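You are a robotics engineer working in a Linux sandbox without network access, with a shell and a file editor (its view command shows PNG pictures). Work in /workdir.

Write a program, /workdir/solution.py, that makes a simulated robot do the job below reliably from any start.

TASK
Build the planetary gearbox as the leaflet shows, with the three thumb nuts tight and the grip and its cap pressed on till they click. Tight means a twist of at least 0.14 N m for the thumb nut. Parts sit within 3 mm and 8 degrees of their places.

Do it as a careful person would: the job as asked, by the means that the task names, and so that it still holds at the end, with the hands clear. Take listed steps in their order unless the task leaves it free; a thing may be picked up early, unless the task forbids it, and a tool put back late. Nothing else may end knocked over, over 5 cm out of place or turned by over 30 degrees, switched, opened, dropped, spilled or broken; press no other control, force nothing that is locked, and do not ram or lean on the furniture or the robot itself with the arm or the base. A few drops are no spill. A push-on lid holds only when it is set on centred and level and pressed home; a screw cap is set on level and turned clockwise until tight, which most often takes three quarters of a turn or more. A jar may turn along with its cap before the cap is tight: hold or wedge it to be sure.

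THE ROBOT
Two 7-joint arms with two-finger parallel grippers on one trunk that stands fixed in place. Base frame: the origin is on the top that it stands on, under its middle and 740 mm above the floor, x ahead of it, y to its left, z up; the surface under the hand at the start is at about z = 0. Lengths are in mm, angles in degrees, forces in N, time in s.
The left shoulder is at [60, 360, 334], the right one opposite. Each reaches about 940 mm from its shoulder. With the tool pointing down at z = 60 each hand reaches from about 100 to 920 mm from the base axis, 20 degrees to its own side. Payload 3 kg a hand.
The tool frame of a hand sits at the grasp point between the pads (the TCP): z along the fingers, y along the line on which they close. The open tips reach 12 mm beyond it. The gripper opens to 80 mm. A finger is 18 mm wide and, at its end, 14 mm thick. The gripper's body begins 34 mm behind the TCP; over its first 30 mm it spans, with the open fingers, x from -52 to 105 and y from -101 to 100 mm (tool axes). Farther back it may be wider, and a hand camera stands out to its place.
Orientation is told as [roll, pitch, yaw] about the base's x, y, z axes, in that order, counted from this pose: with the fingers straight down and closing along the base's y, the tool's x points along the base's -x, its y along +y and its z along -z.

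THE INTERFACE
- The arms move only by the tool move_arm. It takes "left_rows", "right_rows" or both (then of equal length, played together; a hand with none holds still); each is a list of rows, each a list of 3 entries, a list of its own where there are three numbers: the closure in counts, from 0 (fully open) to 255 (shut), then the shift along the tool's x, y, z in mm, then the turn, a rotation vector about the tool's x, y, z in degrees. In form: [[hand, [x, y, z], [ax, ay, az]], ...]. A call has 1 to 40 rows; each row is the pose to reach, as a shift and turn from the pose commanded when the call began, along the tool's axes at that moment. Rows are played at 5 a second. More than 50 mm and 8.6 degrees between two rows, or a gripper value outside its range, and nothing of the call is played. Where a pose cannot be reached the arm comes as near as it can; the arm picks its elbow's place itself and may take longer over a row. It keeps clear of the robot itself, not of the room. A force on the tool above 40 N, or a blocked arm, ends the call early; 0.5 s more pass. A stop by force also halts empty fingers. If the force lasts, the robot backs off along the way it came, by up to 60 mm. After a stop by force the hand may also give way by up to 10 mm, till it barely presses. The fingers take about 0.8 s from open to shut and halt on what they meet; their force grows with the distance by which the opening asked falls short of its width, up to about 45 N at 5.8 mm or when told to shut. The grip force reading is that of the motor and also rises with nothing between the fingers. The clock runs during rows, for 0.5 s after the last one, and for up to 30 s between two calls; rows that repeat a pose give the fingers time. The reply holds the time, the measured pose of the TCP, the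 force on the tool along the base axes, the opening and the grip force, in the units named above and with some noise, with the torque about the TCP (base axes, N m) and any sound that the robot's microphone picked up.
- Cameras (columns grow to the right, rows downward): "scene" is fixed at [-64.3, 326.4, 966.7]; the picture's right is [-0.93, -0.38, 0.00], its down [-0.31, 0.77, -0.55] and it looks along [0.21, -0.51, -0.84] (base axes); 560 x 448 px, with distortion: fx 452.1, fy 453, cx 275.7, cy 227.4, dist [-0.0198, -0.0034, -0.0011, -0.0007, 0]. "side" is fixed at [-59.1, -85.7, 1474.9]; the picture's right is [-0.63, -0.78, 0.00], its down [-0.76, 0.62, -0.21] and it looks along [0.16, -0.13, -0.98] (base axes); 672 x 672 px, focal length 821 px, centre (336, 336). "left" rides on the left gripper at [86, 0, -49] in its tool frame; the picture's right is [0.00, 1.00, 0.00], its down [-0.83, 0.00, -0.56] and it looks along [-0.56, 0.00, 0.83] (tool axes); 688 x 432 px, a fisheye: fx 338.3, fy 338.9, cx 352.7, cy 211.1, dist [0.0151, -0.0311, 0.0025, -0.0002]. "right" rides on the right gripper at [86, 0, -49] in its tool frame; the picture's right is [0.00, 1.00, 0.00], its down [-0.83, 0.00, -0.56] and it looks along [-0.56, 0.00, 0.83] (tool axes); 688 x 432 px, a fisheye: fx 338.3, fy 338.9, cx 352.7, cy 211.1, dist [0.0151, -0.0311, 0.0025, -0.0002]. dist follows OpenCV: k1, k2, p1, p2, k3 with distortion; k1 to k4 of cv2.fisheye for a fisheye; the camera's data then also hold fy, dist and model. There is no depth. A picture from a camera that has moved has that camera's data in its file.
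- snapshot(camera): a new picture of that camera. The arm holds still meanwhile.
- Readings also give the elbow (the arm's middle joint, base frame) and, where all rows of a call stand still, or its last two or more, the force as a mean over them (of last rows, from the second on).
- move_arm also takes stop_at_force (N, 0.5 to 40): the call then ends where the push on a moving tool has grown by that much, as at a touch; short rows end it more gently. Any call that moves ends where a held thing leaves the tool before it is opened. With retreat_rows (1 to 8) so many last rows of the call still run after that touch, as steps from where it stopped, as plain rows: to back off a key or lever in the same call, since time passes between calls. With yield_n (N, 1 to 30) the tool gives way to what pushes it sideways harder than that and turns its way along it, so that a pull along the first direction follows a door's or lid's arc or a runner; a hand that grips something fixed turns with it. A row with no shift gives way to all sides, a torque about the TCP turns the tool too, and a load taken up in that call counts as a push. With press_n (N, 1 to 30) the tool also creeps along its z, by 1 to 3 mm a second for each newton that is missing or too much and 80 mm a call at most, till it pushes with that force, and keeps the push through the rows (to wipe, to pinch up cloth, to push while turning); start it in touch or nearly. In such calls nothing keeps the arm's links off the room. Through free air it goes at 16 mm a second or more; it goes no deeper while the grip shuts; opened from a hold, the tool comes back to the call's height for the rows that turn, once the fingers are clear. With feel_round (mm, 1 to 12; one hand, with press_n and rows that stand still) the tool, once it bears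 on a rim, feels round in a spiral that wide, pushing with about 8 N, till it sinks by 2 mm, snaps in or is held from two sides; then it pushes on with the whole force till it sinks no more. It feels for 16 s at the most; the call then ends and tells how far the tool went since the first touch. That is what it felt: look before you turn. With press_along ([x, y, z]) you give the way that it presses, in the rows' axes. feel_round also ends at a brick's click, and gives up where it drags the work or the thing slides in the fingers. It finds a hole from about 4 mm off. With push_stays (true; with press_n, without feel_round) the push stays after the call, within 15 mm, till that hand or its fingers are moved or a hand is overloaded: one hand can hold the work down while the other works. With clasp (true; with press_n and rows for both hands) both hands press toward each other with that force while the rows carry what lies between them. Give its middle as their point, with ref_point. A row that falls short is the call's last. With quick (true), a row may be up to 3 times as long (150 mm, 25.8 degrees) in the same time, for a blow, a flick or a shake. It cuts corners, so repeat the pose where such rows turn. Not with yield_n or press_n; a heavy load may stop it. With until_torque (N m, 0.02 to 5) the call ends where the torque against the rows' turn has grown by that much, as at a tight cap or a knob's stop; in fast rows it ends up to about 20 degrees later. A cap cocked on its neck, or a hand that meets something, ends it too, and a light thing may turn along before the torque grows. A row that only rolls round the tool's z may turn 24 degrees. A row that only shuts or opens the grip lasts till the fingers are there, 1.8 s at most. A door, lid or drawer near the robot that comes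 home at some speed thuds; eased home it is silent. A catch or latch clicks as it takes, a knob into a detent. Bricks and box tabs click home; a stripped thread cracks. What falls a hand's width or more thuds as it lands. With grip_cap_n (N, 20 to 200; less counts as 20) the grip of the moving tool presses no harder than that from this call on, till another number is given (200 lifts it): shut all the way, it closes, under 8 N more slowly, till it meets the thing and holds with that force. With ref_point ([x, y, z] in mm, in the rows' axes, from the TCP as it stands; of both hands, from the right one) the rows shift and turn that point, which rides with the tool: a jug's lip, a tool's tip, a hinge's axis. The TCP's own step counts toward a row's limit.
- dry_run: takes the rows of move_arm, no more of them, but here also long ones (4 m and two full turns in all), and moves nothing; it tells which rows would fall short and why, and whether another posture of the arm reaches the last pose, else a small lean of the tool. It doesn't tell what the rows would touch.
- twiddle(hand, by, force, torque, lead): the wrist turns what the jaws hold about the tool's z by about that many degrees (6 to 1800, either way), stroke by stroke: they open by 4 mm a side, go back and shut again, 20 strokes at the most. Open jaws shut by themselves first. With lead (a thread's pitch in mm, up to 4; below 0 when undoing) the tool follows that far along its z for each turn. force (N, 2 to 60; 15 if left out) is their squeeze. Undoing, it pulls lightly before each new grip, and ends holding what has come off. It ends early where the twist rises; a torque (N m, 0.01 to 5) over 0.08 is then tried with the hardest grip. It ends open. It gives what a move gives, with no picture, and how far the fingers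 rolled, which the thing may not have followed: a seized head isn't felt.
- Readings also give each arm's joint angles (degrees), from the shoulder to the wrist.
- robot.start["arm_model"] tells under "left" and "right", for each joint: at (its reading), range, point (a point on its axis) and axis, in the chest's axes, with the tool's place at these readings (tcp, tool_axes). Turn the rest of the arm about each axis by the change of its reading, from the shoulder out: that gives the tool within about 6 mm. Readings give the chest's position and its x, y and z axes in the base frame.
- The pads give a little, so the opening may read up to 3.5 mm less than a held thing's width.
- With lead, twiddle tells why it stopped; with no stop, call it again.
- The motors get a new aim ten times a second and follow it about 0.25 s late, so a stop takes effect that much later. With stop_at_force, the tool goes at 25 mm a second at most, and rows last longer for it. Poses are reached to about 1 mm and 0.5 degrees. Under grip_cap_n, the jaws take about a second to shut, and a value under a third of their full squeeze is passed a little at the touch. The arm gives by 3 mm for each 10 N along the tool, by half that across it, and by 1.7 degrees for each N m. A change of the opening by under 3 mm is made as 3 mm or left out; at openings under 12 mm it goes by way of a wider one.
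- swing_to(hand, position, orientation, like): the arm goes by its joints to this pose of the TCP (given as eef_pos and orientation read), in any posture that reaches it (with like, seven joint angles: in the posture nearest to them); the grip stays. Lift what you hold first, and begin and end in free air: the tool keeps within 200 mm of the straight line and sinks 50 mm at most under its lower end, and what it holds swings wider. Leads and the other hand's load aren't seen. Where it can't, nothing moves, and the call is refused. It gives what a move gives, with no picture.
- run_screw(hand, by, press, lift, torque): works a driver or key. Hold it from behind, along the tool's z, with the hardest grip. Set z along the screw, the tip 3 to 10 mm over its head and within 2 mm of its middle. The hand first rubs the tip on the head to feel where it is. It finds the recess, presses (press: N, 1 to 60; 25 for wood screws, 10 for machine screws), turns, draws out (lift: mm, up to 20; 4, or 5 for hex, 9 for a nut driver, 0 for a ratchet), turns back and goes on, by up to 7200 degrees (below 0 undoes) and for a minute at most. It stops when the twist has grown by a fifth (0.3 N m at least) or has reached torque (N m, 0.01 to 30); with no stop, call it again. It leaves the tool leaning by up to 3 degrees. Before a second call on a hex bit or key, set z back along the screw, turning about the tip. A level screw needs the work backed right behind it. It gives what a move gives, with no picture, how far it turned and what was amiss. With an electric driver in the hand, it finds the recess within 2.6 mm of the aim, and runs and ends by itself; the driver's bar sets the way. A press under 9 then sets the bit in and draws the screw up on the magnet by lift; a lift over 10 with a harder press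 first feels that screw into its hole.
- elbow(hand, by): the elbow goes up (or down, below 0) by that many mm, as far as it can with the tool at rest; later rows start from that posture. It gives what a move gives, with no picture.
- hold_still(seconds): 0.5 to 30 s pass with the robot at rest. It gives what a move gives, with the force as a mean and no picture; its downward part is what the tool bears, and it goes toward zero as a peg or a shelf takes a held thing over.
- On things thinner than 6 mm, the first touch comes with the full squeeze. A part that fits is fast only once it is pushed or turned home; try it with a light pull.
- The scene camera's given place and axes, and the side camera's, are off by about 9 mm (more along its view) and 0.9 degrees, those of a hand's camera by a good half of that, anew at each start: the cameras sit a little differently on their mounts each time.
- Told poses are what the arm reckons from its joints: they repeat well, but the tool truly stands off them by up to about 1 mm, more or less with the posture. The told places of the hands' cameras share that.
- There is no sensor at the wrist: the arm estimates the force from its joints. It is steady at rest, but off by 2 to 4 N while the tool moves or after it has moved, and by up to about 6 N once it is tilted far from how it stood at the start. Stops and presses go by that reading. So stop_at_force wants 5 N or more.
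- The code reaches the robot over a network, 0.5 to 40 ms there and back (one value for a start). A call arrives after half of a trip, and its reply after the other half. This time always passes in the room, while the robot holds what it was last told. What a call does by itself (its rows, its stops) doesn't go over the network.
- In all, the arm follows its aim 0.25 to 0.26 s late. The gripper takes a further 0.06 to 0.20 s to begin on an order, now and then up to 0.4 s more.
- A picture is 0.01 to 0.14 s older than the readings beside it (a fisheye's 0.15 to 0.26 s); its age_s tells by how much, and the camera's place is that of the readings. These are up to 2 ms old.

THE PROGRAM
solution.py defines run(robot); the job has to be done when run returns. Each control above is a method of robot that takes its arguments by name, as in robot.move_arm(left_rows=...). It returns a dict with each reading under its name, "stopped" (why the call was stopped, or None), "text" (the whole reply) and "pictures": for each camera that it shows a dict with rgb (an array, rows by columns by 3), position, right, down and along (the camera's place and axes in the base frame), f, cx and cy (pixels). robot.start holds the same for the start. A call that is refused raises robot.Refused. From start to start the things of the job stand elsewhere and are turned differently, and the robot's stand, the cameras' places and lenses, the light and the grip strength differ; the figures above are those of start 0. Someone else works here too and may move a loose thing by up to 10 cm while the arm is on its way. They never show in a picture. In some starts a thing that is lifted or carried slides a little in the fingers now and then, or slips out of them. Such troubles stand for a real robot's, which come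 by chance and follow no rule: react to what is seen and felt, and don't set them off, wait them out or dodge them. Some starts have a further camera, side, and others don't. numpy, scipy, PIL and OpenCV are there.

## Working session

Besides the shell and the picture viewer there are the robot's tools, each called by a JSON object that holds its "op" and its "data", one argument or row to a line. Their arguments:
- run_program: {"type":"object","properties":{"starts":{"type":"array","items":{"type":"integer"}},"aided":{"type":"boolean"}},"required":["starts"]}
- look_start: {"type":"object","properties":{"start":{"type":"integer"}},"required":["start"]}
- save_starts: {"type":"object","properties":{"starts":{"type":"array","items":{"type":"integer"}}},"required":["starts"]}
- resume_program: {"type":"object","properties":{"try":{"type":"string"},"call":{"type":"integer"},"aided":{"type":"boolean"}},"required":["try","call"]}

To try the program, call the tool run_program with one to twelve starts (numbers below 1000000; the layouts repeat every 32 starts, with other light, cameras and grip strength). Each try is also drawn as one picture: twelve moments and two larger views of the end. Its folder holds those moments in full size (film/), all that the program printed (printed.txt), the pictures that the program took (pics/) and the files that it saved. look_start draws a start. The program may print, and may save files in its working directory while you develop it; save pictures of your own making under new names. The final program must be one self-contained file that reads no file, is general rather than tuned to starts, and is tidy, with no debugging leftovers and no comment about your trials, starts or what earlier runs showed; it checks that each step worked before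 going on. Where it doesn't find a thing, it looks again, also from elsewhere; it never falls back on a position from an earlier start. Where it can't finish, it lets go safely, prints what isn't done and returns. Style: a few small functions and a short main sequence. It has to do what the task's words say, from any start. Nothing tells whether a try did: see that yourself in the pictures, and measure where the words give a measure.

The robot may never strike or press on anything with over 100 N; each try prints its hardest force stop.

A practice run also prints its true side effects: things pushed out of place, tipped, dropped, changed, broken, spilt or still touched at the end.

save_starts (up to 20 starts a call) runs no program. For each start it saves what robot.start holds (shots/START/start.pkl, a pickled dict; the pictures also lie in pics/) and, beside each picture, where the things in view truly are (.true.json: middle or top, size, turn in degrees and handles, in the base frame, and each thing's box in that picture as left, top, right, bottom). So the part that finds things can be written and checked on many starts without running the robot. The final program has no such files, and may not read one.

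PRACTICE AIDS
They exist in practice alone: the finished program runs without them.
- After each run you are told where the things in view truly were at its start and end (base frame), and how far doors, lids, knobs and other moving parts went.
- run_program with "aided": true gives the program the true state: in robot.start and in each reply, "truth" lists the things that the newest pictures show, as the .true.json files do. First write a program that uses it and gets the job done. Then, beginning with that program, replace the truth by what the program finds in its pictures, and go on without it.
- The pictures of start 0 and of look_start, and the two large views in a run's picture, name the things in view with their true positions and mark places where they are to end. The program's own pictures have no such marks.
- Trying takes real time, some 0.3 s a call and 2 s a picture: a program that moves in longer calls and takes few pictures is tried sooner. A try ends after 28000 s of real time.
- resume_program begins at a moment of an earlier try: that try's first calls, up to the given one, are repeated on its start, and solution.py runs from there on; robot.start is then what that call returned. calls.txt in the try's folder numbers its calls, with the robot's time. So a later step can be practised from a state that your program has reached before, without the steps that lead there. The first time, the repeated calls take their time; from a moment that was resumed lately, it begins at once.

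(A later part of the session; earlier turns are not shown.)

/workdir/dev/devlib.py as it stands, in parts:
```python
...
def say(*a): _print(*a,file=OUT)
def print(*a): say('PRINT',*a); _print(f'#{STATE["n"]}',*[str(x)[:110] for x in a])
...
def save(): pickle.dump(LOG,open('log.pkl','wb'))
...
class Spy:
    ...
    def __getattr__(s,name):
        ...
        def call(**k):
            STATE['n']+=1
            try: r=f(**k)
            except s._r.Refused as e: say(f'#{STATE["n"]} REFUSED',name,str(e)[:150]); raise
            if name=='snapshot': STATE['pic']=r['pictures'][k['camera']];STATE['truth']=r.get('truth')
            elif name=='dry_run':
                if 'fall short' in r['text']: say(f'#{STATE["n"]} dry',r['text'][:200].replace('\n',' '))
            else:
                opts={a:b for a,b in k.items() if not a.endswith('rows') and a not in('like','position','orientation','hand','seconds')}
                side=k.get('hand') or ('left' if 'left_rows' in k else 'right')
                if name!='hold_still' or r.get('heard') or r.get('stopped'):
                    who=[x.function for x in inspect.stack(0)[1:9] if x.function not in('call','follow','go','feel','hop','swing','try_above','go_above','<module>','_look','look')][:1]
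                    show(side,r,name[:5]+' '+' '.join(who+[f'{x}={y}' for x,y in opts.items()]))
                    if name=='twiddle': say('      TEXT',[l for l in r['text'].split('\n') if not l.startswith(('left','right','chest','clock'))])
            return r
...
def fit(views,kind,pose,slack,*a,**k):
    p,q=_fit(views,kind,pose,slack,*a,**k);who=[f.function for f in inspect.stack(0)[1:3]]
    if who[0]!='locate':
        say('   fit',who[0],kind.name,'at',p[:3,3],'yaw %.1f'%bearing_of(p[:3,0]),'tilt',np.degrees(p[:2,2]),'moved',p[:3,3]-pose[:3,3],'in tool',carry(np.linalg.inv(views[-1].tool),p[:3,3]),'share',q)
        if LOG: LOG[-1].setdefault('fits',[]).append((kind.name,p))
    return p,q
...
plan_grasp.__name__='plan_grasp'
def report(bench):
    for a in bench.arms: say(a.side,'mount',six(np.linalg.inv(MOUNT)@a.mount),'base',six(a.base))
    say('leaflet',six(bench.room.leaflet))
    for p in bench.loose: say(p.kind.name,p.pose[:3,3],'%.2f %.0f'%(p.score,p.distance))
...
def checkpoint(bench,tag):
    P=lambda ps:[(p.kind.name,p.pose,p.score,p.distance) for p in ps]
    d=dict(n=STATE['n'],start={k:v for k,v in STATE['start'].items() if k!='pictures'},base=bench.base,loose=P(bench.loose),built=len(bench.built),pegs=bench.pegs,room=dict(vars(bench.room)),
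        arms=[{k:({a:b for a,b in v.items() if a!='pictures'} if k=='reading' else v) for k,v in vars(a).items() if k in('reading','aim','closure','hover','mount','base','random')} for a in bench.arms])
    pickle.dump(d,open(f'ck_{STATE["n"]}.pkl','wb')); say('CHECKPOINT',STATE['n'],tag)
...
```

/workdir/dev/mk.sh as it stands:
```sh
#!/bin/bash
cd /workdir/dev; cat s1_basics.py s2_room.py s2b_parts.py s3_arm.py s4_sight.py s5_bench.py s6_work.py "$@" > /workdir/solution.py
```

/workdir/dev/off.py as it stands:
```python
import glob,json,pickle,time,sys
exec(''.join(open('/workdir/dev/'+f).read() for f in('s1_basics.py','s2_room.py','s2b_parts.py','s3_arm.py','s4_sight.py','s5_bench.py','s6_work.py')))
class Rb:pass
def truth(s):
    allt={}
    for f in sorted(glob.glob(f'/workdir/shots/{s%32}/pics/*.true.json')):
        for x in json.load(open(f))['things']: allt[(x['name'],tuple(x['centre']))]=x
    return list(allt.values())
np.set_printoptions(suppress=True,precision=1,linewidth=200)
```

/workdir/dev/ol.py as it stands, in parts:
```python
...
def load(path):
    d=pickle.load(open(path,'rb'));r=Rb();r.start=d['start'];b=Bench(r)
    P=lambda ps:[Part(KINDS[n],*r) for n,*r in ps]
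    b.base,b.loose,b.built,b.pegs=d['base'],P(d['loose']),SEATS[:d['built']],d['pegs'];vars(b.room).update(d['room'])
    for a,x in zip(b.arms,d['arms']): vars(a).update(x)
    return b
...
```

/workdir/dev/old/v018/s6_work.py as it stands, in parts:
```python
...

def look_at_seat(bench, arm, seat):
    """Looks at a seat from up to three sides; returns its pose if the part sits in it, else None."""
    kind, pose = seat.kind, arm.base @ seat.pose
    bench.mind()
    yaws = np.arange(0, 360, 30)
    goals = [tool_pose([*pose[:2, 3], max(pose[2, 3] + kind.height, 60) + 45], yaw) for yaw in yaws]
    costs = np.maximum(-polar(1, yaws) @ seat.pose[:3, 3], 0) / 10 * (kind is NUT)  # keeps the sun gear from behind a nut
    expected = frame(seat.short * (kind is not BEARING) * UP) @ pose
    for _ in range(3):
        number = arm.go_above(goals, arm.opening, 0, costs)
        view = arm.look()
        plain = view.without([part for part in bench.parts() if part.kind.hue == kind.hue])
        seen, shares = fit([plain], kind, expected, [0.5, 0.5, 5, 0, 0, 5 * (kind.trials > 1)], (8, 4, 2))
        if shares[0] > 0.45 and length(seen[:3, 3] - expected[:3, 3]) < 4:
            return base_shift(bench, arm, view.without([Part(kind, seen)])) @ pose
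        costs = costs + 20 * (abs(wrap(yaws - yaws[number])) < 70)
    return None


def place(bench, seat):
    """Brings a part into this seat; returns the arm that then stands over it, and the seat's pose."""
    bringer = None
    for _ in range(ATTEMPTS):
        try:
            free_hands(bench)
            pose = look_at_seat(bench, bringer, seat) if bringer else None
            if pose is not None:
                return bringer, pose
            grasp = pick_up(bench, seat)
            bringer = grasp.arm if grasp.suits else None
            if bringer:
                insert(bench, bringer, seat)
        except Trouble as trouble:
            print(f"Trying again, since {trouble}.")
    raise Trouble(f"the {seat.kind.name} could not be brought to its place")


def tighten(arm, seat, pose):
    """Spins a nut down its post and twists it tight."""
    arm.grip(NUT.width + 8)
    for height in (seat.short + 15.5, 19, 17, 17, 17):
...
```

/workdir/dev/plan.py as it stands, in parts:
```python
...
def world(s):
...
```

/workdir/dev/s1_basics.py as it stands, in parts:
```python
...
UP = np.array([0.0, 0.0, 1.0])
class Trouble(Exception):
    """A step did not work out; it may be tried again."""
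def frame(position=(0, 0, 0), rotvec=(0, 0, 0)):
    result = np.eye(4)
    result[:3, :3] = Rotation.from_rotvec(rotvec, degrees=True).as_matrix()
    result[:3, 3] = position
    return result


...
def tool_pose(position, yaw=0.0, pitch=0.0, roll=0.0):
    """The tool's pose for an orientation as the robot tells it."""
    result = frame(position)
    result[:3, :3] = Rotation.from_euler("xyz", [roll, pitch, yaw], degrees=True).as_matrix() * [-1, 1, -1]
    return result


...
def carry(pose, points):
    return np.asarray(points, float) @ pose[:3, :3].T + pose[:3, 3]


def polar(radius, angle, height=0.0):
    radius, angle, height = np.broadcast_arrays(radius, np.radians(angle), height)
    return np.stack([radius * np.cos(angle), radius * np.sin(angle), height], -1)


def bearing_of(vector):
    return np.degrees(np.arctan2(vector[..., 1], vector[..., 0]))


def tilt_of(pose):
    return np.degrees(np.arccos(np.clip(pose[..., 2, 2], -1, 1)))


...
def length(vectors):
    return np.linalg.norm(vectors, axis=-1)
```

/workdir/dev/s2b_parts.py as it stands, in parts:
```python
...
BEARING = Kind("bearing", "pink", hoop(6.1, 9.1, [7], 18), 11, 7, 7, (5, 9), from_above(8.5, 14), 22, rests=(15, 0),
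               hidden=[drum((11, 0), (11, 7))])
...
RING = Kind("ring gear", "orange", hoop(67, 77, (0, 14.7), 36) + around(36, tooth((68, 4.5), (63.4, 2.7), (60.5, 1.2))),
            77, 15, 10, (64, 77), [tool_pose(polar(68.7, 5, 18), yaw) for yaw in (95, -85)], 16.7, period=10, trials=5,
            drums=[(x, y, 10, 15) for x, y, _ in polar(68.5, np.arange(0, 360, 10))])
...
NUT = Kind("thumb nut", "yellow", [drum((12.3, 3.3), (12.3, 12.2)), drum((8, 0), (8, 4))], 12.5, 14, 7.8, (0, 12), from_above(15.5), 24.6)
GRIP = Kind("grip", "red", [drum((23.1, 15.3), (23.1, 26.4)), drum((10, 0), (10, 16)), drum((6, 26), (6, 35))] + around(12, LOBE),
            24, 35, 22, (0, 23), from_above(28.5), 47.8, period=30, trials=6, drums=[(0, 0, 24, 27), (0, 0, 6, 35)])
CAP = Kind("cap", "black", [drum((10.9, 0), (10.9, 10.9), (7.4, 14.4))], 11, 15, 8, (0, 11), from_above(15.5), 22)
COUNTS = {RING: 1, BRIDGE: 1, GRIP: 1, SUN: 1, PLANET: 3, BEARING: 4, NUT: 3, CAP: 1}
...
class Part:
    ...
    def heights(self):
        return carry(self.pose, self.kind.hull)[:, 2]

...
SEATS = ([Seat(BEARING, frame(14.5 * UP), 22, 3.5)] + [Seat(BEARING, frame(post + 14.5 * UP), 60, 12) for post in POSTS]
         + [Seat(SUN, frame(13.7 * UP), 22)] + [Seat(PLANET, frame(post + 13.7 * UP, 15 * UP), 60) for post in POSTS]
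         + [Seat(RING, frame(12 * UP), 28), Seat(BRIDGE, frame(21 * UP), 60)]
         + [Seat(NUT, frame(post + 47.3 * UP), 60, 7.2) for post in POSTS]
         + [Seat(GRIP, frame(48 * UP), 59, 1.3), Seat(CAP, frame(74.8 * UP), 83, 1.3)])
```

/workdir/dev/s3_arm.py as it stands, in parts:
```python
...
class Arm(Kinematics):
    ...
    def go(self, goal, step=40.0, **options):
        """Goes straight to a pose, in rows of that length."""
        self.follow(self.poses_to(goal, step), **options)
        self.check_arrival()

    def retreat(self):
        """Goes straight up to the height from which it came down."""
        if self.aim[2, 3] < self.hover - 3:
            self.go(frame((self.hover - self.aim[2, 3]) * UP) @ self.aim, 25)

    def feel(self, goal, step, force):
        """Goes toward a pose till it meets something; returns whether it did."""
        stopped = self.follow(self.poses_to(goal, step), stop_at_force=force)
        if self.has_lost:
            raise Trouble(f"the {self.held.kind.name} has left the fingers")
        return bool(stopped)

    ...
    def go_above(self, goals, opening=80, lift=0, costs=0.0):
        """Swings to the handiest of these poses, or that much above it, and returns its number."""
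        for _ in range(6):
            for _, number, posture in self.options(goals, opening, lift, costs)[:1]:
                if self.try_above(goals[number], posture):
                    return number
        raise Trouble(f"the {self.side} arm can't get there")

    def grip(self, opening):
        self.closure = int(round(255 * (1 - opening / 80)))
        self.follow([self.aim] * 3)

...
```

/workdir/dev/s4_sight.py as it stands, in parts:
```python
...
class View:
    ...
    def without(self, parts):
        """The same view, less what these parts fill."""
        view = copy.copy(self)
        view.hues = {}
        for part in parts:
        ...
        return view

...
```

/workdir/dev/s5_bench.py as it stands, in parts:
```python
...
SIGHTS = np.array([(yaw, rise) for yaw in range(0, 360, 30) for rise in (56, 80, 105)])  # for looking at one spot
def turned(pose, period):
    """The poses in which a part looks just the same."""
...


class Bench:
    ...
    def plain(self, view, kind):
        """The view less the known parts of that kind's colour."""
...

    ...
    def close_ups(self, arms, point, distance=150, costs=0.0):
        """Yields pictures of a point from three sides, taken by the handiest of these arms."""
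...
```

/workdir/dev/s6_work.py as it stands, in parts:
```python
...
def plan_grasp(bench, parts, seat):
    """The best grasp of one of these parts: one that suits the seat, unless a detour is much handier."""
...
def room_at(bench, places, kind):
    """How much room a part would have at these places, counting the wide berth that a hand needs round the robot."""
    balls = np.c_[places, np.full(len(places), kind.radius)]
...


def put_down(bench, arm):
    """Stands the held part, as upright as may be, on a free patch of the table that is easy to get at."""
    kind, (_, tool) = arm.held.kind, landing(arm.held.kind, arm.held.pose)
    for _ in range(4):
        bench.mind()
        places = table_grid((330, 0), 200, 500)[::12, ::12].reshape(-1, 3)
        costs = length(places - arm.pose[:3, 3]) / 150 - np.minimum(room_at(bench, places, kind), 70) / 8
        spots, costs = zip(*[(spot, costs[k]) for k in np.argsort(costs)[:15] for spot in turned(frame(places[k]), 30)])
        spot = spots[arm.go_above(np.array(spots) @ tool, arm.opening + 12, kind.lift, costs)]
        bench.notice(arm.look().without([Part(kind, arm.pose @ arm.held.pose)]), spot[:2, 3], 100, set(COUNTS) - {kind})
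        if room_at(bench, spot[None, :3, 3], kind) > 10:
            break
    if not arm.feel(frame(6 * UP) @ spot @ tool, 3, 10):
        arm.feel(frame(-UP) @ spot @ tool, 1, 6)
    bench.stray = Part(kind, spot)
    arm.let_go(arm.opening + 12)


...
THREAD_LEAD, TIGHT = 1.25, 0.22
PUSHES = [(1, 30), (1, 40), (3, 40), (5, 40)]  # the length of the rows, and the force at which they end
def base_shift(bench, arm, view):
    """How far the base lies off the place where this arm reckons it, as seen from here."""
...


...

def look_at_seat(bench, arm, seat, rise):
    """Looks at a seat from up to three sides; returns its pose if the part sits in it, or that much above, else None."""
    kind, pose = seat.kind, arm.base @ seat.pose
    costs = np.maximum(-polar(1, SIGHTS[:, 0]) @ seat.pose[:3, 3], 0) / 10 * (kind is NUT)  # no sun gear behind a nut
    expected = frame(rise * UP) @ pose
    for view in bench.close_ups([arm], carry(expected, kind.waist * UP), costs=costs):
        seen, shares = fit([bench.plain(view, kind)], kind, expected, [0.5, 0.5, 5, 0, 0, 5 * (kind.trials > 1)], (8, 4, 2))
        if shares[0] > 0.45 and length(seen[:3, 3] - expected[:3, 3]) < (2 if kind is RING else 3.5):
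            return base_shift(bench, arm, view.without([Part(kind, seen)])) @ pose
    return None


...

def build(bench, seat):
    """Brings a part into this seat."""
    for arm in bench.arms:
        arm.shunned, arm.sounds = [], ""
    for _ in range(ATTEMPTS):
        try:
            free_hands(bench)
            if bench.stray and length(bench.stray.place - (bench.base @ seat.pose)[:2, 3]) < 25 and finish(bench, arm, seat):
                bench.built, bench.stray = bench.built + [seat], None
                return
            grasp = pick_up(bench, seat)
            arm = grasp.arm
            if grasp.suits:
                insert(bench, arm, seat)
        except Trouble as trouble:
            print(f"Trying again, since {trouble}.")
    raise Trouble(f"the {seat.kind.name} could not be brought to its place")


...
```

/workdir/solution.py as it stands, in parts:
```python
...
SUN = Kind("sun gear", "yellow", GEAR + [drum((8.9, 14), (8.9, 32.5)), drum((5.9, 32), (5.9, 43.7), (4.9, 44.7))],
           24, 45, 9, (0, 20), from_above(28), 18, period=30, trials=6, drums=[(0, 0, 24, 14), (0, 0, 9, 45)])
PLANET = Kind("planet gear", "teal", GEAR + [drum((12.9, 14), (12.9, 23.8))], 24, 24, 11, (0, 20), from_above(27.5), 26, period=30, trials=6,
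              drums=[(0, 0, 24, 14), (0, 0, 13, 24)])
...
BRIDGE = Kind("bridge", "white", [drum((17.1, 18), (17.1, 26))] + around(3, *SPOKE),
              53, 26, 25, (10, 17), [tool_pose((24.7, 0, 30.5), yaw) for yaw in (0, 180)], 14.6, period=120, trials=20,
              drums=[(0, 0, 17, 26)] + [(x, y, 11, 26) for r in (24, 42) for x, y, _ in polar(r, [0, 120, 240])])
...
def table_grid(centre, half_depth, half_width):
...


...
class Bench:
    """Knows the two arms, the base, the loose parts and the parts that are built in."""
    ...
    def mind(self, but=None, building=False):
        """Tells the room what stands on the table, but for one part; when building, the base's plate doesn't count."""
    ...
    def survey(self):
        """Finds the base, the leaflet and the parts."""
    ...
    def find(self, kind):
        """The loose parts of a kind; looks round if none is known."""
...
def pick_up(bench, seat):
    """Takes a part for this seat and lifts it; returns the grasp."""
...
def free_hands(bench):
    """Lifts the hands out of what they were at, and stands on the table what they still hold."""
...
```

```bash
cd /workdir/dev; python3 - <<'EOF'
def sub(path, old, new, count=1):
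    t=open(path).read(); assert t.count(old)>=1, (path, old); open(path,'w').write(t.replace(old,new,count))
t=open('s6_work.py').read()
a=t.index('def look_at_seat'); b=t.index('def build(')
t=t[:a]+'''def look_at_seat(bench, arm, seat):
    """Looks at a seat from up to three sides; returns its pose and how high the part sits in it, or None if it doesn't."""
    kind, pose = seat.kind, arm.base @ seat.pose
    highest = seat.short * (kind is not BEARING)
    costs = np.maximum(-polar(1, SIGHTS[:, 0]) @ seat.pose[:3, 3], 0) / 10 * (kind is NUT)  # no sun gear behind a nut
    for view in bench.close_ups([arm], carry(pose, kind.waist * UP), costs=costs):
        seen, shares = fit([bench.plain(view, kind)], kind, frame(highest / 2 * UP) @ pose,
                           [0.5, 0.5, 5, 0, 0, 5 * (kind.trials > 1)], (10, 5, 2))
        off = seen[:3, 3] - pose[:3, 3]
        if shares[0] > 0.45 and length(off[:2]) < (1.8 if kind is RING else 3) and -2.5 < off[2] < highest + 3.5:
            return base_shift(bench, arm, view.without([Part(kind, seen)])) @ pose, off[2]
    return None


def tighten(bench, arm, seat, pose, rise):
    """Spins a nut down its post and twists it; tells whether it got tight."""
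    arm.grip(NUT.width + 8)
    for height in np.maximum(rise + 15.5 - np.arange(5) * 3.5, 17):
        if arm.feel(tool_pose(pose[:3, 3] + height * UP, bearing_of(-arm.aim[:3, 0])), 5, 12):
            raise Trouble("the fingers met something beside a thumb nut")
        stopped = arm.call("twiddle", hand=arm.side, by=1800, lead=THREAD_LEAD, torque=TIGHT)
        arm.aim, arm.closure = arm.pose, int(255 * (1 - arm.opening / 80))
        if "torque" in (stopped or ""):
            arm.retreat()
            sight = look_at_seat(bench, arm, seat)
            if sight and sight[1] > 3.5:
                raise Trouble("a thumb nut binds before it is down")
            return True
    return False


def press_home(arm, seat, pose):
    """Presses on the part with the shut fingertips, harder each time; tells whether it clicked."""
    top = tool_pose(pose[:3, 3] + (seat.kind.height + 12) * UP, bearing_of(-arm.aim[:3, 0]))
    arm.grip(0)
    for step, force in PUSHES:
        arm.go(frame(6 * UP) @ top)
        arm.feel(frame(-18 * UP) @ top, step, force)
        if "snap" in arm.sounds:
            return True
    return False


def finish(bench, arm, seat):
    """Tells whether the part is in its seat, after making it fast there if it is one that needs that."""
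    sight = look_at_seat(bench, arm, seat)
    done = sight is not None
    if done and seat.kind is NUT:
        done = tighten(bench, arm, seat, *sight)
    elif done and seat.kind in (GRIP, CAP):
        done = press_home(arm, seat, sight[0])
    arm.retreat()
    return done


'''+t[b:]
open('s6_work.py','w').write(t)
sub('s6_work.py',', 100, set(COUNTS) - {kind})',', 100)')
sub('s6_work.py','''        costs = length(places - arm.pose[:3, 3]) / 150 - np.minimum(room_at(bench, places, kind), 70) / 8
        spots, costs = zip(*[(spot, costs[k]) for k in np.argsort(costs)[:15] for spot in turned(frame(places[k]), 30)])
        spot = spots[arm.go_above(np.array(spots) @ tool, arm.opening + 12, kind.lift, costs)]
''','''        places = places[length(places[:, :2] - arm.shoulder[:2]) < 650]
        costs = length(places - arm.pose[:3, 3]) / 100 - np.minimum(room_at(bench, places, kind), 105 - kind.radius) / 8
        poses, costs = zip(*[(pose, costs[k]) for k in np.argsort(costs)[:15] for pose in turned(frame(places[k]), 30)])
        spot = poses[arm.go_above(np.array(poses) @ tool, arm.opening + 12, kind.lift, costs)]
''')
sub('devlib.py','''            except s._r.Refused as e: say(f'#{STATE["n"]} REFUSED',name,str(e)[:150]); raise''','''            except s._r.Refused as e: STATE['n']-=1; say(f'#{STATE["n"]} REFUSED',name,str(e)[:150]); raise''')
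sub('devlib.py','''def report(''','''_examine=examine
def examine(views,kind,point):
    p=_examine(views,kind,point);T=[t for t in STATE.get('truth') or [] if length(np.array(t['centre'][:2])-p.place)<45]
    say('EXAMINE',kind.name,carry(p.pose,kind.height/2*UP),'tilt %.0f'%tilt_of(p.pose),'score %.2f'%p.score,'low %.1f'%p.heights.min(),'TRUE',[(t['name'],t['centre'],t.get('tilt')) for t in T]);return p
def report(''')
EOF
cat > /tmp/p.sh <<'EOF'
cd /workdir/dev; (python3 plan.py $(seq 0 2 31) > /tmp/pa.txt 2>&1 &) ; python3 plan.py $(seq 1 2 31) > /tmp/pb.txt 2>&1; sleep 8; cat /tmp/pa.txt /tmp/pb.txt | sort -n
EOF
OMP_NUM_THREADS=1 bash /tmp/p.sh
```

```text
0 r0(L15) r5F r0(L30) r0(L30) r0 r0 l0 r0(L42) l0 l0 l0 l1 r0(L0) r0 l0 54s
1 l0 l0 l0 l0 l0 r0 l0 l1 r0 r0 l0 l0 l0 r0 l0 17s
2 l0 l0 l0 l0 l0 l0 r0 l0 r0 r1 l0 r0 l5F r0 r0 17s
3 l0 l0 l0 l0 r0 r0 l0 r0 r0 l0 l0 l0 l1(L48) r0 l0 19s
4 r0 r1 r1 r1<bear 118,46 gaps 318,2,48> r0 l0 r0 l0 l0 r1 l5F r1(L-15) l1(L48) r0 r0 19s
5 l0 l0 r0 l0 l0(L42) l0 l1 r0(L54) r0 r0 r0 r1 l6F r0 l0 24s
6 l0 l0 l0 l0<bear 212,-315 gaps 174,6,1> r0(L30) l0 l0 l0 r1 r0 l0 l0 l0(L48) l1 l0 16s
7 l0 l0 l0 l0 r0 l0 r0 r0 r1 l0 l0 l0 l1(L54W) l0 l0 18s
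8 l0 l0 r0 l0 l0 l0 r0 r0 r0 l0 l0<thum 550,374 gaps 2,10,223> l0<thum 512,321 gaps 2,10,219> l6F l0 r0 22s
9 l0 l0 l0 l0(L-15) r0 r0 l0 r0 r0 l1 l0 r0 r1<thum 63,151 gaps 360,10,6> l0 l0 18s
10 l0 l0 l0 l0 r0 r0 r0 l0 r0 r0 l0 r0 l0 l0 r0(L-0W) 18s
11 l0 l0 l0 l0 r0 l0 r0 l0 r0 r0 l0 r1 r1(L15) r0 l0 22s
12 l0 l0 l0 l0 r0 l0 l0 r0(L54) r0 r0 l0 r0 l6F r0 r0 22s
13 l0 l0 l0 l0 l0 r0 l0 r0(L42) r0 l0 l0 r1<thum 97,62 gaps 331,1,34> l0(L54) r0 l0 16s
14 l0 l0 l0 l0 r1 r0 l0 l0(L-15) l0 r0 r0 r0 l0(L54) l0 r0 17s
15 l0 l0 l0 l0 r1<sun  69,141 gaps 304,27,7> l0 r0 l0(L-15) r0 l0 l0 l5F l0(L54) l1 r0(L54) 17s
16 l1 l0 l1 l0(L-15) r0 r0 l0 r0(L0) l0 l0 l0 r0 l5F r0(L54) l1(L-30W)<cap 172,-368 gaps 195,4,-3> 21s
17 r0 l0 r0 l0 r0 l0 l0 l2 r0 l0 l0 r0 l1 l0<grip 171,-250 gaps 288,33,-3> r0 18s
18 l0 l0 l0 l0 r0 r0 l0 l1 r0 r0 r0 r0 r0 l0 l0 16s
19 l1 l0 l1<bear 203,-281 gaps 238,4,-2> l0<bear 182,-252 gaps 269,5,4> r1 r0 l0 l0 r0 r0 r0 r1(L15W) l0(L54) l0 r6F 17s
20 l0 l0 r0 l0 r0 l0 r0 l0(L-15) r0 r0 l0 l5F l6F r0 l0 25s
21 l0 l0 r0 l0 r0 l0 l0 r0(L48) r0 l0 l0<thum 548,321 gaps 2,11,223> l5F l0(L54) r0 l0 17s
22 l0 l0 l0 l0 r0 r0 l0 r0 r0 l0 l0 r0 r1 r0(L42) l0 18s
23 l0 l0 l0 l0 l0 r0 l0 r0 r0 r0 l0 r0 r0 r0 l0 17s
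24 l0 l0 l0 l0<bear 175,-248 gaps 280,5,2> l0 r0 l0 r0 r0 l0 l0 r0 l0 r0 l0 13s
25 l0 l0 l0 l0 r0 r0 l0 r0 r0 r0 l0 l0 l0(L48) r0 l0 19s
26 l0 l0 l0 l0 l0 l0 l0 l0(L48) r0 l0 l0 r1 l5F l1<grip 70,-81 gaps 361,1,27> r0 15s
27 l0 l0 l0 l0 r0 l0 l0 l0 r0 l0 l0 r0 r0 r0 l0 17s
29 l0 l0 l0 l0 l0 r0 l1(L30) r0(L54) r0 r0 r0 r0 l0 l0 r0 18s
31 l0 l0 l0 l0<bear 215,-325 gaps 197,5,2> l0 l0 l0 l0(L-15) r0 l0(L30) r0 l0 l0(L54) r0 r1(L54W)<cap 18,-256 gaps 358,6,2> 15s
```

```bash
cd /workdir/dev; cat /tmp/pa.txt | tail -2; cat > t20.py <<'EOF'
exec(open('/workdir/dev/plan.py').read().split("if __"+"name__")[0])
for s in map(int,sys.argv[1:]):
    b=world(s);print(s,b.base[:2,3])
    for seat in SEATS:
        parts=[p for p in b.loose if p.kind is seat.kind]
        G=plan_grasp(b,parts,seat)
        keep=DETOUR;DETOUR=1000
        try: H=plan_grasp(b,parts,seat)
        except Trouble: H=None
        DETOUR=keep
        if not G.suits or G.cost>12: print('  ',seat.kind.name,G.part.place,'cost %.1f'%G.cost,G.arm.side,G.suits,'hold z %.1f'%G.hold[2,3],'| direct:',H and (H.suits,'%.1f'%H.cost,H.arm.side,H.part.place,H.hold[2,3]))
        b.loose.remove(G.part);b.built.append(seat)
EOF
OMP_NUM_THREADS=1 python3 t20.py 0 9 12 20
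```

```text
26 l0 l0 l0 l0 l0 l0 l0 l0(L48) r0 l0 l0 r1 l5F l1<grip 70,-81 gaps 361,1,27> r0 15s
28 r0 l0 l0 l0 r0 l0 l0 l1 r0 r0 r0 r0 r0 l0 r0 16s
0 [ 340. -200.]
   bearing [ 340. -405.] cost 2.7 right False hold z 15.9 | direct: (True, '16.1', 'right', array([ 340., -405.]), np.float64(8.5))
   bearing [ 319. -434.] cost 13.8 right True hold z 8.5 | direct: (True, '13.8', 'right', array([ 319., -434.]), np.float64(8.5))
   bearing [ 298. -463.] cost 3.2 right False hold z 16.9 | direct: (True, '15.6', 'right', array([ 298., -463.]), np.float64(8.500000000000002))
   bearing [ 277. -493.] cost 3.1 right False hold z 16.9 | direct: (True, '28.7', 'right', array([ 277., -493.]), np.float64(8.499999999999998))
   planet gear [ 128. -560.] cost 3.8 right False hold z 30.4 | direct: (True, '33.7', 'right', array([ 128., -560.]), np.float64(27.5))
   thumb nut [211. 238.] cost 1.2 right False hold z 15.5 | direct: (True, '14.7', 'left', array([211., 238.]), np.float64(15.500000000000004))
9 [340.   0.]
   bearing [ 140. -216.] cost 3.1 left False hold z 15.9 | direct: (True, '28.4', 'right', array([ 140., -216.]), np.float64(14.0))
12 [340.   0.]
   planet gear [ 165. -263.] cost 4.8 right False hold z 29.8 | direct: (False, '4.8', 'right', array([ 165., -263.]), np.float64(29.834575976884203))
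   thumb nut [269. 416.] cost 14.6 left True hold z 15.5 | direct: (True, '14.6', 'left', array([269., 416.]), np.float64(15.5))
20 [340. 100.]
   planet gear [ 152. -228.] cost 3.5 left False hold z 29.4 | direct: (True, '23.5', 'right', array([ 152., -228.]), np.float64(27.5))
   thumb nut [346. 453.] cost 12.8 left True hold z 15.5 | direct: (True, '12.8', 'left', array([346., 453.]), np.float64(15.5))
   thumb nut [262. 439.] cost 14.7 left True hold z 15.5 | direct: (True, '14.7', 'left', array([262., 439.]), np.float64(15.5))
```

```bash
cd /workdir/dev; cat > e14.py <<'EOF'

def drop(bench,kind,pitch,z):
    seat=[s for s in SEATS if s.kind is kind][0]
    arm=pick_up(bench,seat).arm
    bench.mind();places=table_grid((330,0),200,500)[::12,::12].reshape(-1,3);places=places[length(places[:,:2]-arm.shoulder[:2])<650]
    costs=-np.minimum(room_at(bench,places,kind),110)/8+length(places-arm.pose[:3,3])/200
    goals,costs=zip(*[(tool_pose(places[k]+(z+kind.radius*(pitch>0)-10)*UP,yaw,pitch),costs[k]) for k in np.argsort(costs)[:15] for yaw in range(0,360,30)])
    arm.go_above(goals,50,0,costs)
    bench.stray=Part(kind,arm.pose@arm.held.pose);arm.held=None;arm.grip(min(arm.opening+14,80));arm.call('hold_still',seconds=2)
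    return seat
def run(robot):
    bench=Bench(Spy(robot));bench.survey();report(bench)
    y=round(bench.base[1,3]/100);pitch,z={0:(90,85)}.get(y,(0,170) if y<0 else (55,55))
    for kind in (NUT,CAP,GRIP,PLANET,BEARING,SUN,BRIDGE,RING):
        try:
            checkpoint(bench,'drop '+kind.name);seat=drop(bench,kind,pitch,z);checkpoint(bench,'dropped');hist=[]
            for attempt in range(6):
                try:
                    free_hands(bench);known=list(bench.loose);parts=bench.find(kind);new=[p for p in parts if p not in known]
                    hist.append('%.0f'%tilt_of(new[0].pose)+'a'*new[0].askew if new else 'none')
                    if not parts[0].askew: break
                    pick_up(bench,seat)
                except Trouble as t: say('TROUBLE',t);hist.append(str(t)[:40])
            print(kind.name,hist)
            for p in bench.loose: p.askew=p.askew
        except Trouble as t: print(kind.name,'failed',t);free_hands(bench);bench.stray=None
        except Exception: print('CRASH');say(traceback.format_exc());break
        finally: save()
EOF
./mk.sh devlib.py e14.py; python3 -c "
import pickle;L=pickle.load(open('layouts.pkl','rb'));print({k:round(v[1]) for k,v in L.items()})"; python3 -c "import ast;ast.parse(open('/workdir/solution.py').read())"
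```

```text
{0: -200, 1: 0, 2: 50, 3: 0, 4: 200, 5: 100, 6: -50, 7: 100, 8: 100, 9: 0, 10: 100, 11: 0, 12: 0, 13: -100, 14: 50, 15: 50, 16: -200, 17: 100, 18: 0, 19: -50, 20: 100, 21: 100, 22: -100, 23: 50, 24: 0, 25: 0, 26: 0, 27: 50, 28: 0, 29: 0, 30: -100, 31: -50}
```

{"op": "run_program", "data": {
  "starts": [33,40,54],
  "aided": true
}}

```text
start 33: the program crashed; ended at 1404 s after 1233 calls; force stops 0; side effects: gearbox grip is still touched; picture: runs/019_start33/film.png
truly, at the start (base frame, mm): skate bearing middle [185.0, -51.0, 19.0], turned -125.0 degrees; skate bearing middle [164.0, -81.0, 19.0], turned -125.0 degrees; skate bearing middle [144.0, -110.0, 19.0], turned -125.0 degrees; skate bearing middle [124.0, -140.0, 19.0], turned -125.0 degrees; sun gear middle [336.0, -268.0, 23.0], turned 82.0 degrees; planet gear middle [464.0, 4.0, 12.0], turned -47.0 degrees; planet gear middle [347.0, -384.0, 12.0], turned -139.0 degrees; planet gear middle [470.0, -350.0, 12.0], turned 174.0 degrees; ring gear middle [323.0, 229.0, 8.0], turned 49.0 degrees; three-armed bridge middle [135.0, 92.0, 13.0], turned -9.0 degrees; thumb nut middle [485.0, 130.0, 7.0], turned -146.0 degrees; thumb nut middle [473.0, 356.0, 7.0], turned -136.0 degrees; thumb nut middle [409.0, 394.0, 7.0], turned 26.0 degrees; hand grip middle [468.0, -102.0, 18.0], turned -134.0 degrees; centre cap middle [220.0, -281.0, 8.0], turned -9.0 degrees; gearbox leaflet middle [628.0, 30.0, 133.0], turned -93.0 degrees
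truly, at the end (base frame, mm): skate bearing middle [185.0, -51.0, 19.0], turned -125.0 degrees; skate bearing middle [164.0, -81.0, 19.0], turned -125.0 degrees; skate bearing middle [144.0, -110.0, 19.0], turned -125.0 degrees; skate bearing middle [124.0, -140.0, 19.0], turned -125.0 degrees; sun gear middle [336.0, -268.0, 23.0], turned 82.0 degrees; planet gear middle [461.0, 5.0, 12.0], turned -47.0 degrees; planet gear middle [347.0, -384.0, 12.0], turned -139.0 degrees; planet gear middle [470.0, -350.0, 12.0], turned 174.0 degrees; ring gear middle [323.0, 229.0, 8.0], turned 49.0 degrees; three-armed bridge middle [135.0, 92.0, 13.0], turned -9.0 degrees; thumb nut middle [485.0, 130.0, 7.0], turned -146.0 degrees; thumb nut middle [484.0, 486.0, 7.0], turned 79.0 degrees; thumb nut middle [409.0, 394.0, 7.0], turned 26.0 degrees; hand grip middle [460.0, 6.0, 81.0], turned 45.0 degrees; centre cap middle [540.0, 523.0, 8.0], turned -137.0 degrees; gearbox leaflet middle [628.0, 30.0, 133.0], turned -93.0 degrees
solution.py:557: UserWarning: Gimbal lock detected. Setting third angle to zero since it is not possible to uniquely determine all angles.
  self.swing(posture)
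#362 thumb nut ['25a', '59a', 'the fingers met something beside the thu', '145a', '154a', '29a', '137a']
#765 cap ['none']
#1224 grip ['33a', 'no grip is to be seen', '53a', 'no grip is to be seen', '36a', '52a']
#1231 planet gear failed the left arm fell short
Traceback (most recent call last):
  File "solution.py", line 1514, in run
    checkpoint(bench,'drop '+kind.name);seat=drop(bench,kind,pitch,z);checkpoint(bench,'dropped');hist=[]
                                             ~~~~^^^^^^^^^^^^^^^^^^^^
  File "solution.py", line 1502, in drop
    arm=pick_up(bench,seat).arm
        ~~~~~~~^^^^^^^^^^^^
  File "solution.py", line 1199, in pick_up
    arm.go(frame(max(part.heights.max() + 18 - goal[2, 3], 10) * UP) @ goal)
    ~~~~~~^^^^^^^^^^^^^^^^^^^^^^^^^^^^^^^^^^^^^^^^^^^^^^^^^^^^^^^^^^^^^^^^^^
  File "solution.py", line 512, in go
    self.check_arrival()
    ~~~~~~~~~~~~~~~~~~^^
  File "solution.py", line 507, in check_arrival
    raise Trouble(self.reading["stopped"] or f"the {self.side} arm fell short")
<run_path>.Trouble: the left arm fell short

During handling of the above exception, another exception occurred:

Traceback (most recent call last):
  File "solution.py", line 1524, in run
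    except Trouble as t: print(kind.name,'failed',t);free_hands(bench);bench.stray=None
                                                     ~~~~~~~~~~^^^^^^^
  File "solution.py", line 1265, in free_hands
    arm.retreat()
    ~~~~~~~~~~~^^
  File "solution.py", line 517, in retreat
    self.go(frame((self.hover - self.aim[2, 3]) * UP) @ self.aim, 25)
    ~~~~~~~^^^^^^^^^^^^^^^^^^^^^^^^^^^^^^^^^^^^^^^^^^^^^^^^^^^^^^^^^^
  File "solution.py", line 512, in go
    self.check_arrival()
    ~~~~~~~~~~~~~~~~~~^^
  File "solution.py", line 507, in check_arrival
    raise Trouble(self.reading["stopped"] or f"the {self.side} arm fell short")
<run_path>.Trouble: the left arm fell short

start 40: the program ran to its end; ended at 2152 s after 1821 calls; force stops 1, the hardest at 40 N; side effects: none; picture: runs/019_start40/film.png
truly, at the start (base frame, mm): skate bearing middle [252.0, -37.0, 19.0], turned -67.0 degrees; skate bearing middle [266.0, -70.0, 19.0], turned -67.0 degrees; skate bearing middle [280.0, -104.0, 19.0], turned -67.0 degrees; skate bearing middle [294.0, -137.0, 19.0], turned -67.0 degrees; sun gear middle [145.0, -71.0, 23.0], turned 84.0 degrees; planet gear middle [172.0, 150.0, 12.0], turned -138.0 degrees; planet gear middle [417.0, -201.0, 12.0], turned 169.0 degrees; planet gear middle [405.0, 225.0, 12.0], turned 30.0 degrees; ring gear middle [256.0, 356.0, 8.0], turned -7.0 degrees; three-armed bridge middle [369.0, 572.0, 13.0], turned -159.0 degrees; thumb nut middle [550.0, 374.0, 7.0], turned 148.0 degrees; thumb nut middle [242.0, 480.0, 7.0], turned 161.0 degrees; thumb nut middle [512.0, 321.0, 7.0], turned 101.0 degrees; hand grip middle [205.0, -237.0, 18.0], turned 61.0 degrees; centre cap middle [409.0, -308.0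, 8.0], turned -109.0 degrees; gearbox leaflet middle [642.0, 92.0, 133.0], turned -90.0 degrees
truly, at the end (base frame, mm): 
#376 thumb nut ['98a', '125a', '138a', '110a', '111a', '126a']
#923 cap ['46a', '113a', '53a', '124a', '128a', '92a']
#1424 grip ['no grip is to be seen', '153a', '29a', 'the grip is not between the fingers', 'no grip is to be seen', '34a'
#1596 planet gear ['none']
#1634 bearing ['0']
#1722 sun gear ['48a', '0']
#1809 bridge ['12a', '0']
#1819 ring gear failed stopped in row 3 (right hand): the force on the tool passed its limit at 40 N (the readings are from after the

start 54: the program ran to its end; ended at 1950 s after 1713 calls; force stops 0; side effects: none; picture: runs/019_start54/film.png
truly, at the start (base frame, mm): skate bearing middle [353.0, -288.0, 19.0], turned -109.0 degrees; skate bearing middle [341.0, -322.0, 19.0], turned -109.0 degrees; skate bearing middle [330.0, -356.0, 19.0], turned -109.0 degrees; skate bearing middle [318.0, -390.0, 19.0], turned -109.0 degrees; sun gear middle [445.0, -267.0, 23.0], turned 77.0 degrees; planet gear middle [372.0, -480.0, 12.0], turned -166.0 degrees; planet gear middle [202.0, -138.0, 12.0], turned 168.0 degrees; planet gear middle [504.0, -374.0, 12.0], turned -57.0 degrees; ring gear middle [305.0, 127.0, 8.0], turned -87.0 degrees; three-armed bridge middle [464.0, 85.0, 13.0], turned 104.0 degrees; thumb nut middle [122.0, 62.0, 7.0], turned -22.0 degrees; thumb nut middle [323.0, 328.0, 7.0], turned 49.0 degrees; thumb nut middle [505.0, 182.0, 7.0], turned -98.0 degrees; hand grip middle [239.0, -482.0, 18.0], turned -52.0 degrees; centre cap middle [456.0, -52.0, 8.0], turned 139.0 degrees; gearbox leaflet middle [634.0, -100.0, 133.0], turned -90.0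 degrees
truly, at the end (base frame, mm): skate bearing middle [467.0, 292.0, 4.0], turned -42.0 degrees; skate bearing middle [342.0, -322.0, 19.0], turned -109.0 degrees; skate bearing middle [330.0, -356.0, 19.0], turned -109.0 degrees; skate bearing middle [318.0, -390.0, 19.0], turned -109.0 degrees; sun gear middle [513.0, 413.0, 23.0], turned 122.0 degrees; planet gear middle [372.0, -480.0, 12.0], turned -166.0 degrees; planet gear middle [491.0, 316.0, 12.0], turned -133.0 degrees; planet gear middle [504.0, -374.0, 12.0], turned -57.0 degrees; ring gear middle [263.0, 90.0, 8.0], turned -75.0 degrees; three-armed bridge middle [376.0, 470.0, 13.0], turned -30.0 degrees; thumb nut middle [122.0, 62.0, 7.0], turned -22.0 degrees; thumb nut middle [323.0, 328.0, 7.0], turned 49.0 degrees; thumb nut middle [199.0, -15.0, 7.0], turned -6.0 degrees; hand grip middle [491.0, -485.0, 18.0], turned 159.0 degrees; centre cap middle [490.0, -524.0, 8.0], turned 23.0 degrees; gearbox leaflet middle [634.0, -100.0, 133.0], turned -90.0 degrees
#353 thumb nut ['57a', 'the fingers met something beside the thu', '117a', '91a', '112a', '121a', 'the thumb nut is not betwe
#624 cap ['54a', '61a', '54a', '100a', '10a', '178a']
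#1195 grip ['no grip is to be seen', '119a', 'the fingers met something beside the gri', 'no grip is to be seen', 'no gri
#1507 planet gear ['none']
#1545 bearing ['0']
#1587 sun gear ['0']
#1673 bridge ['77a', '0']
#1713 ring gear ['0']
```

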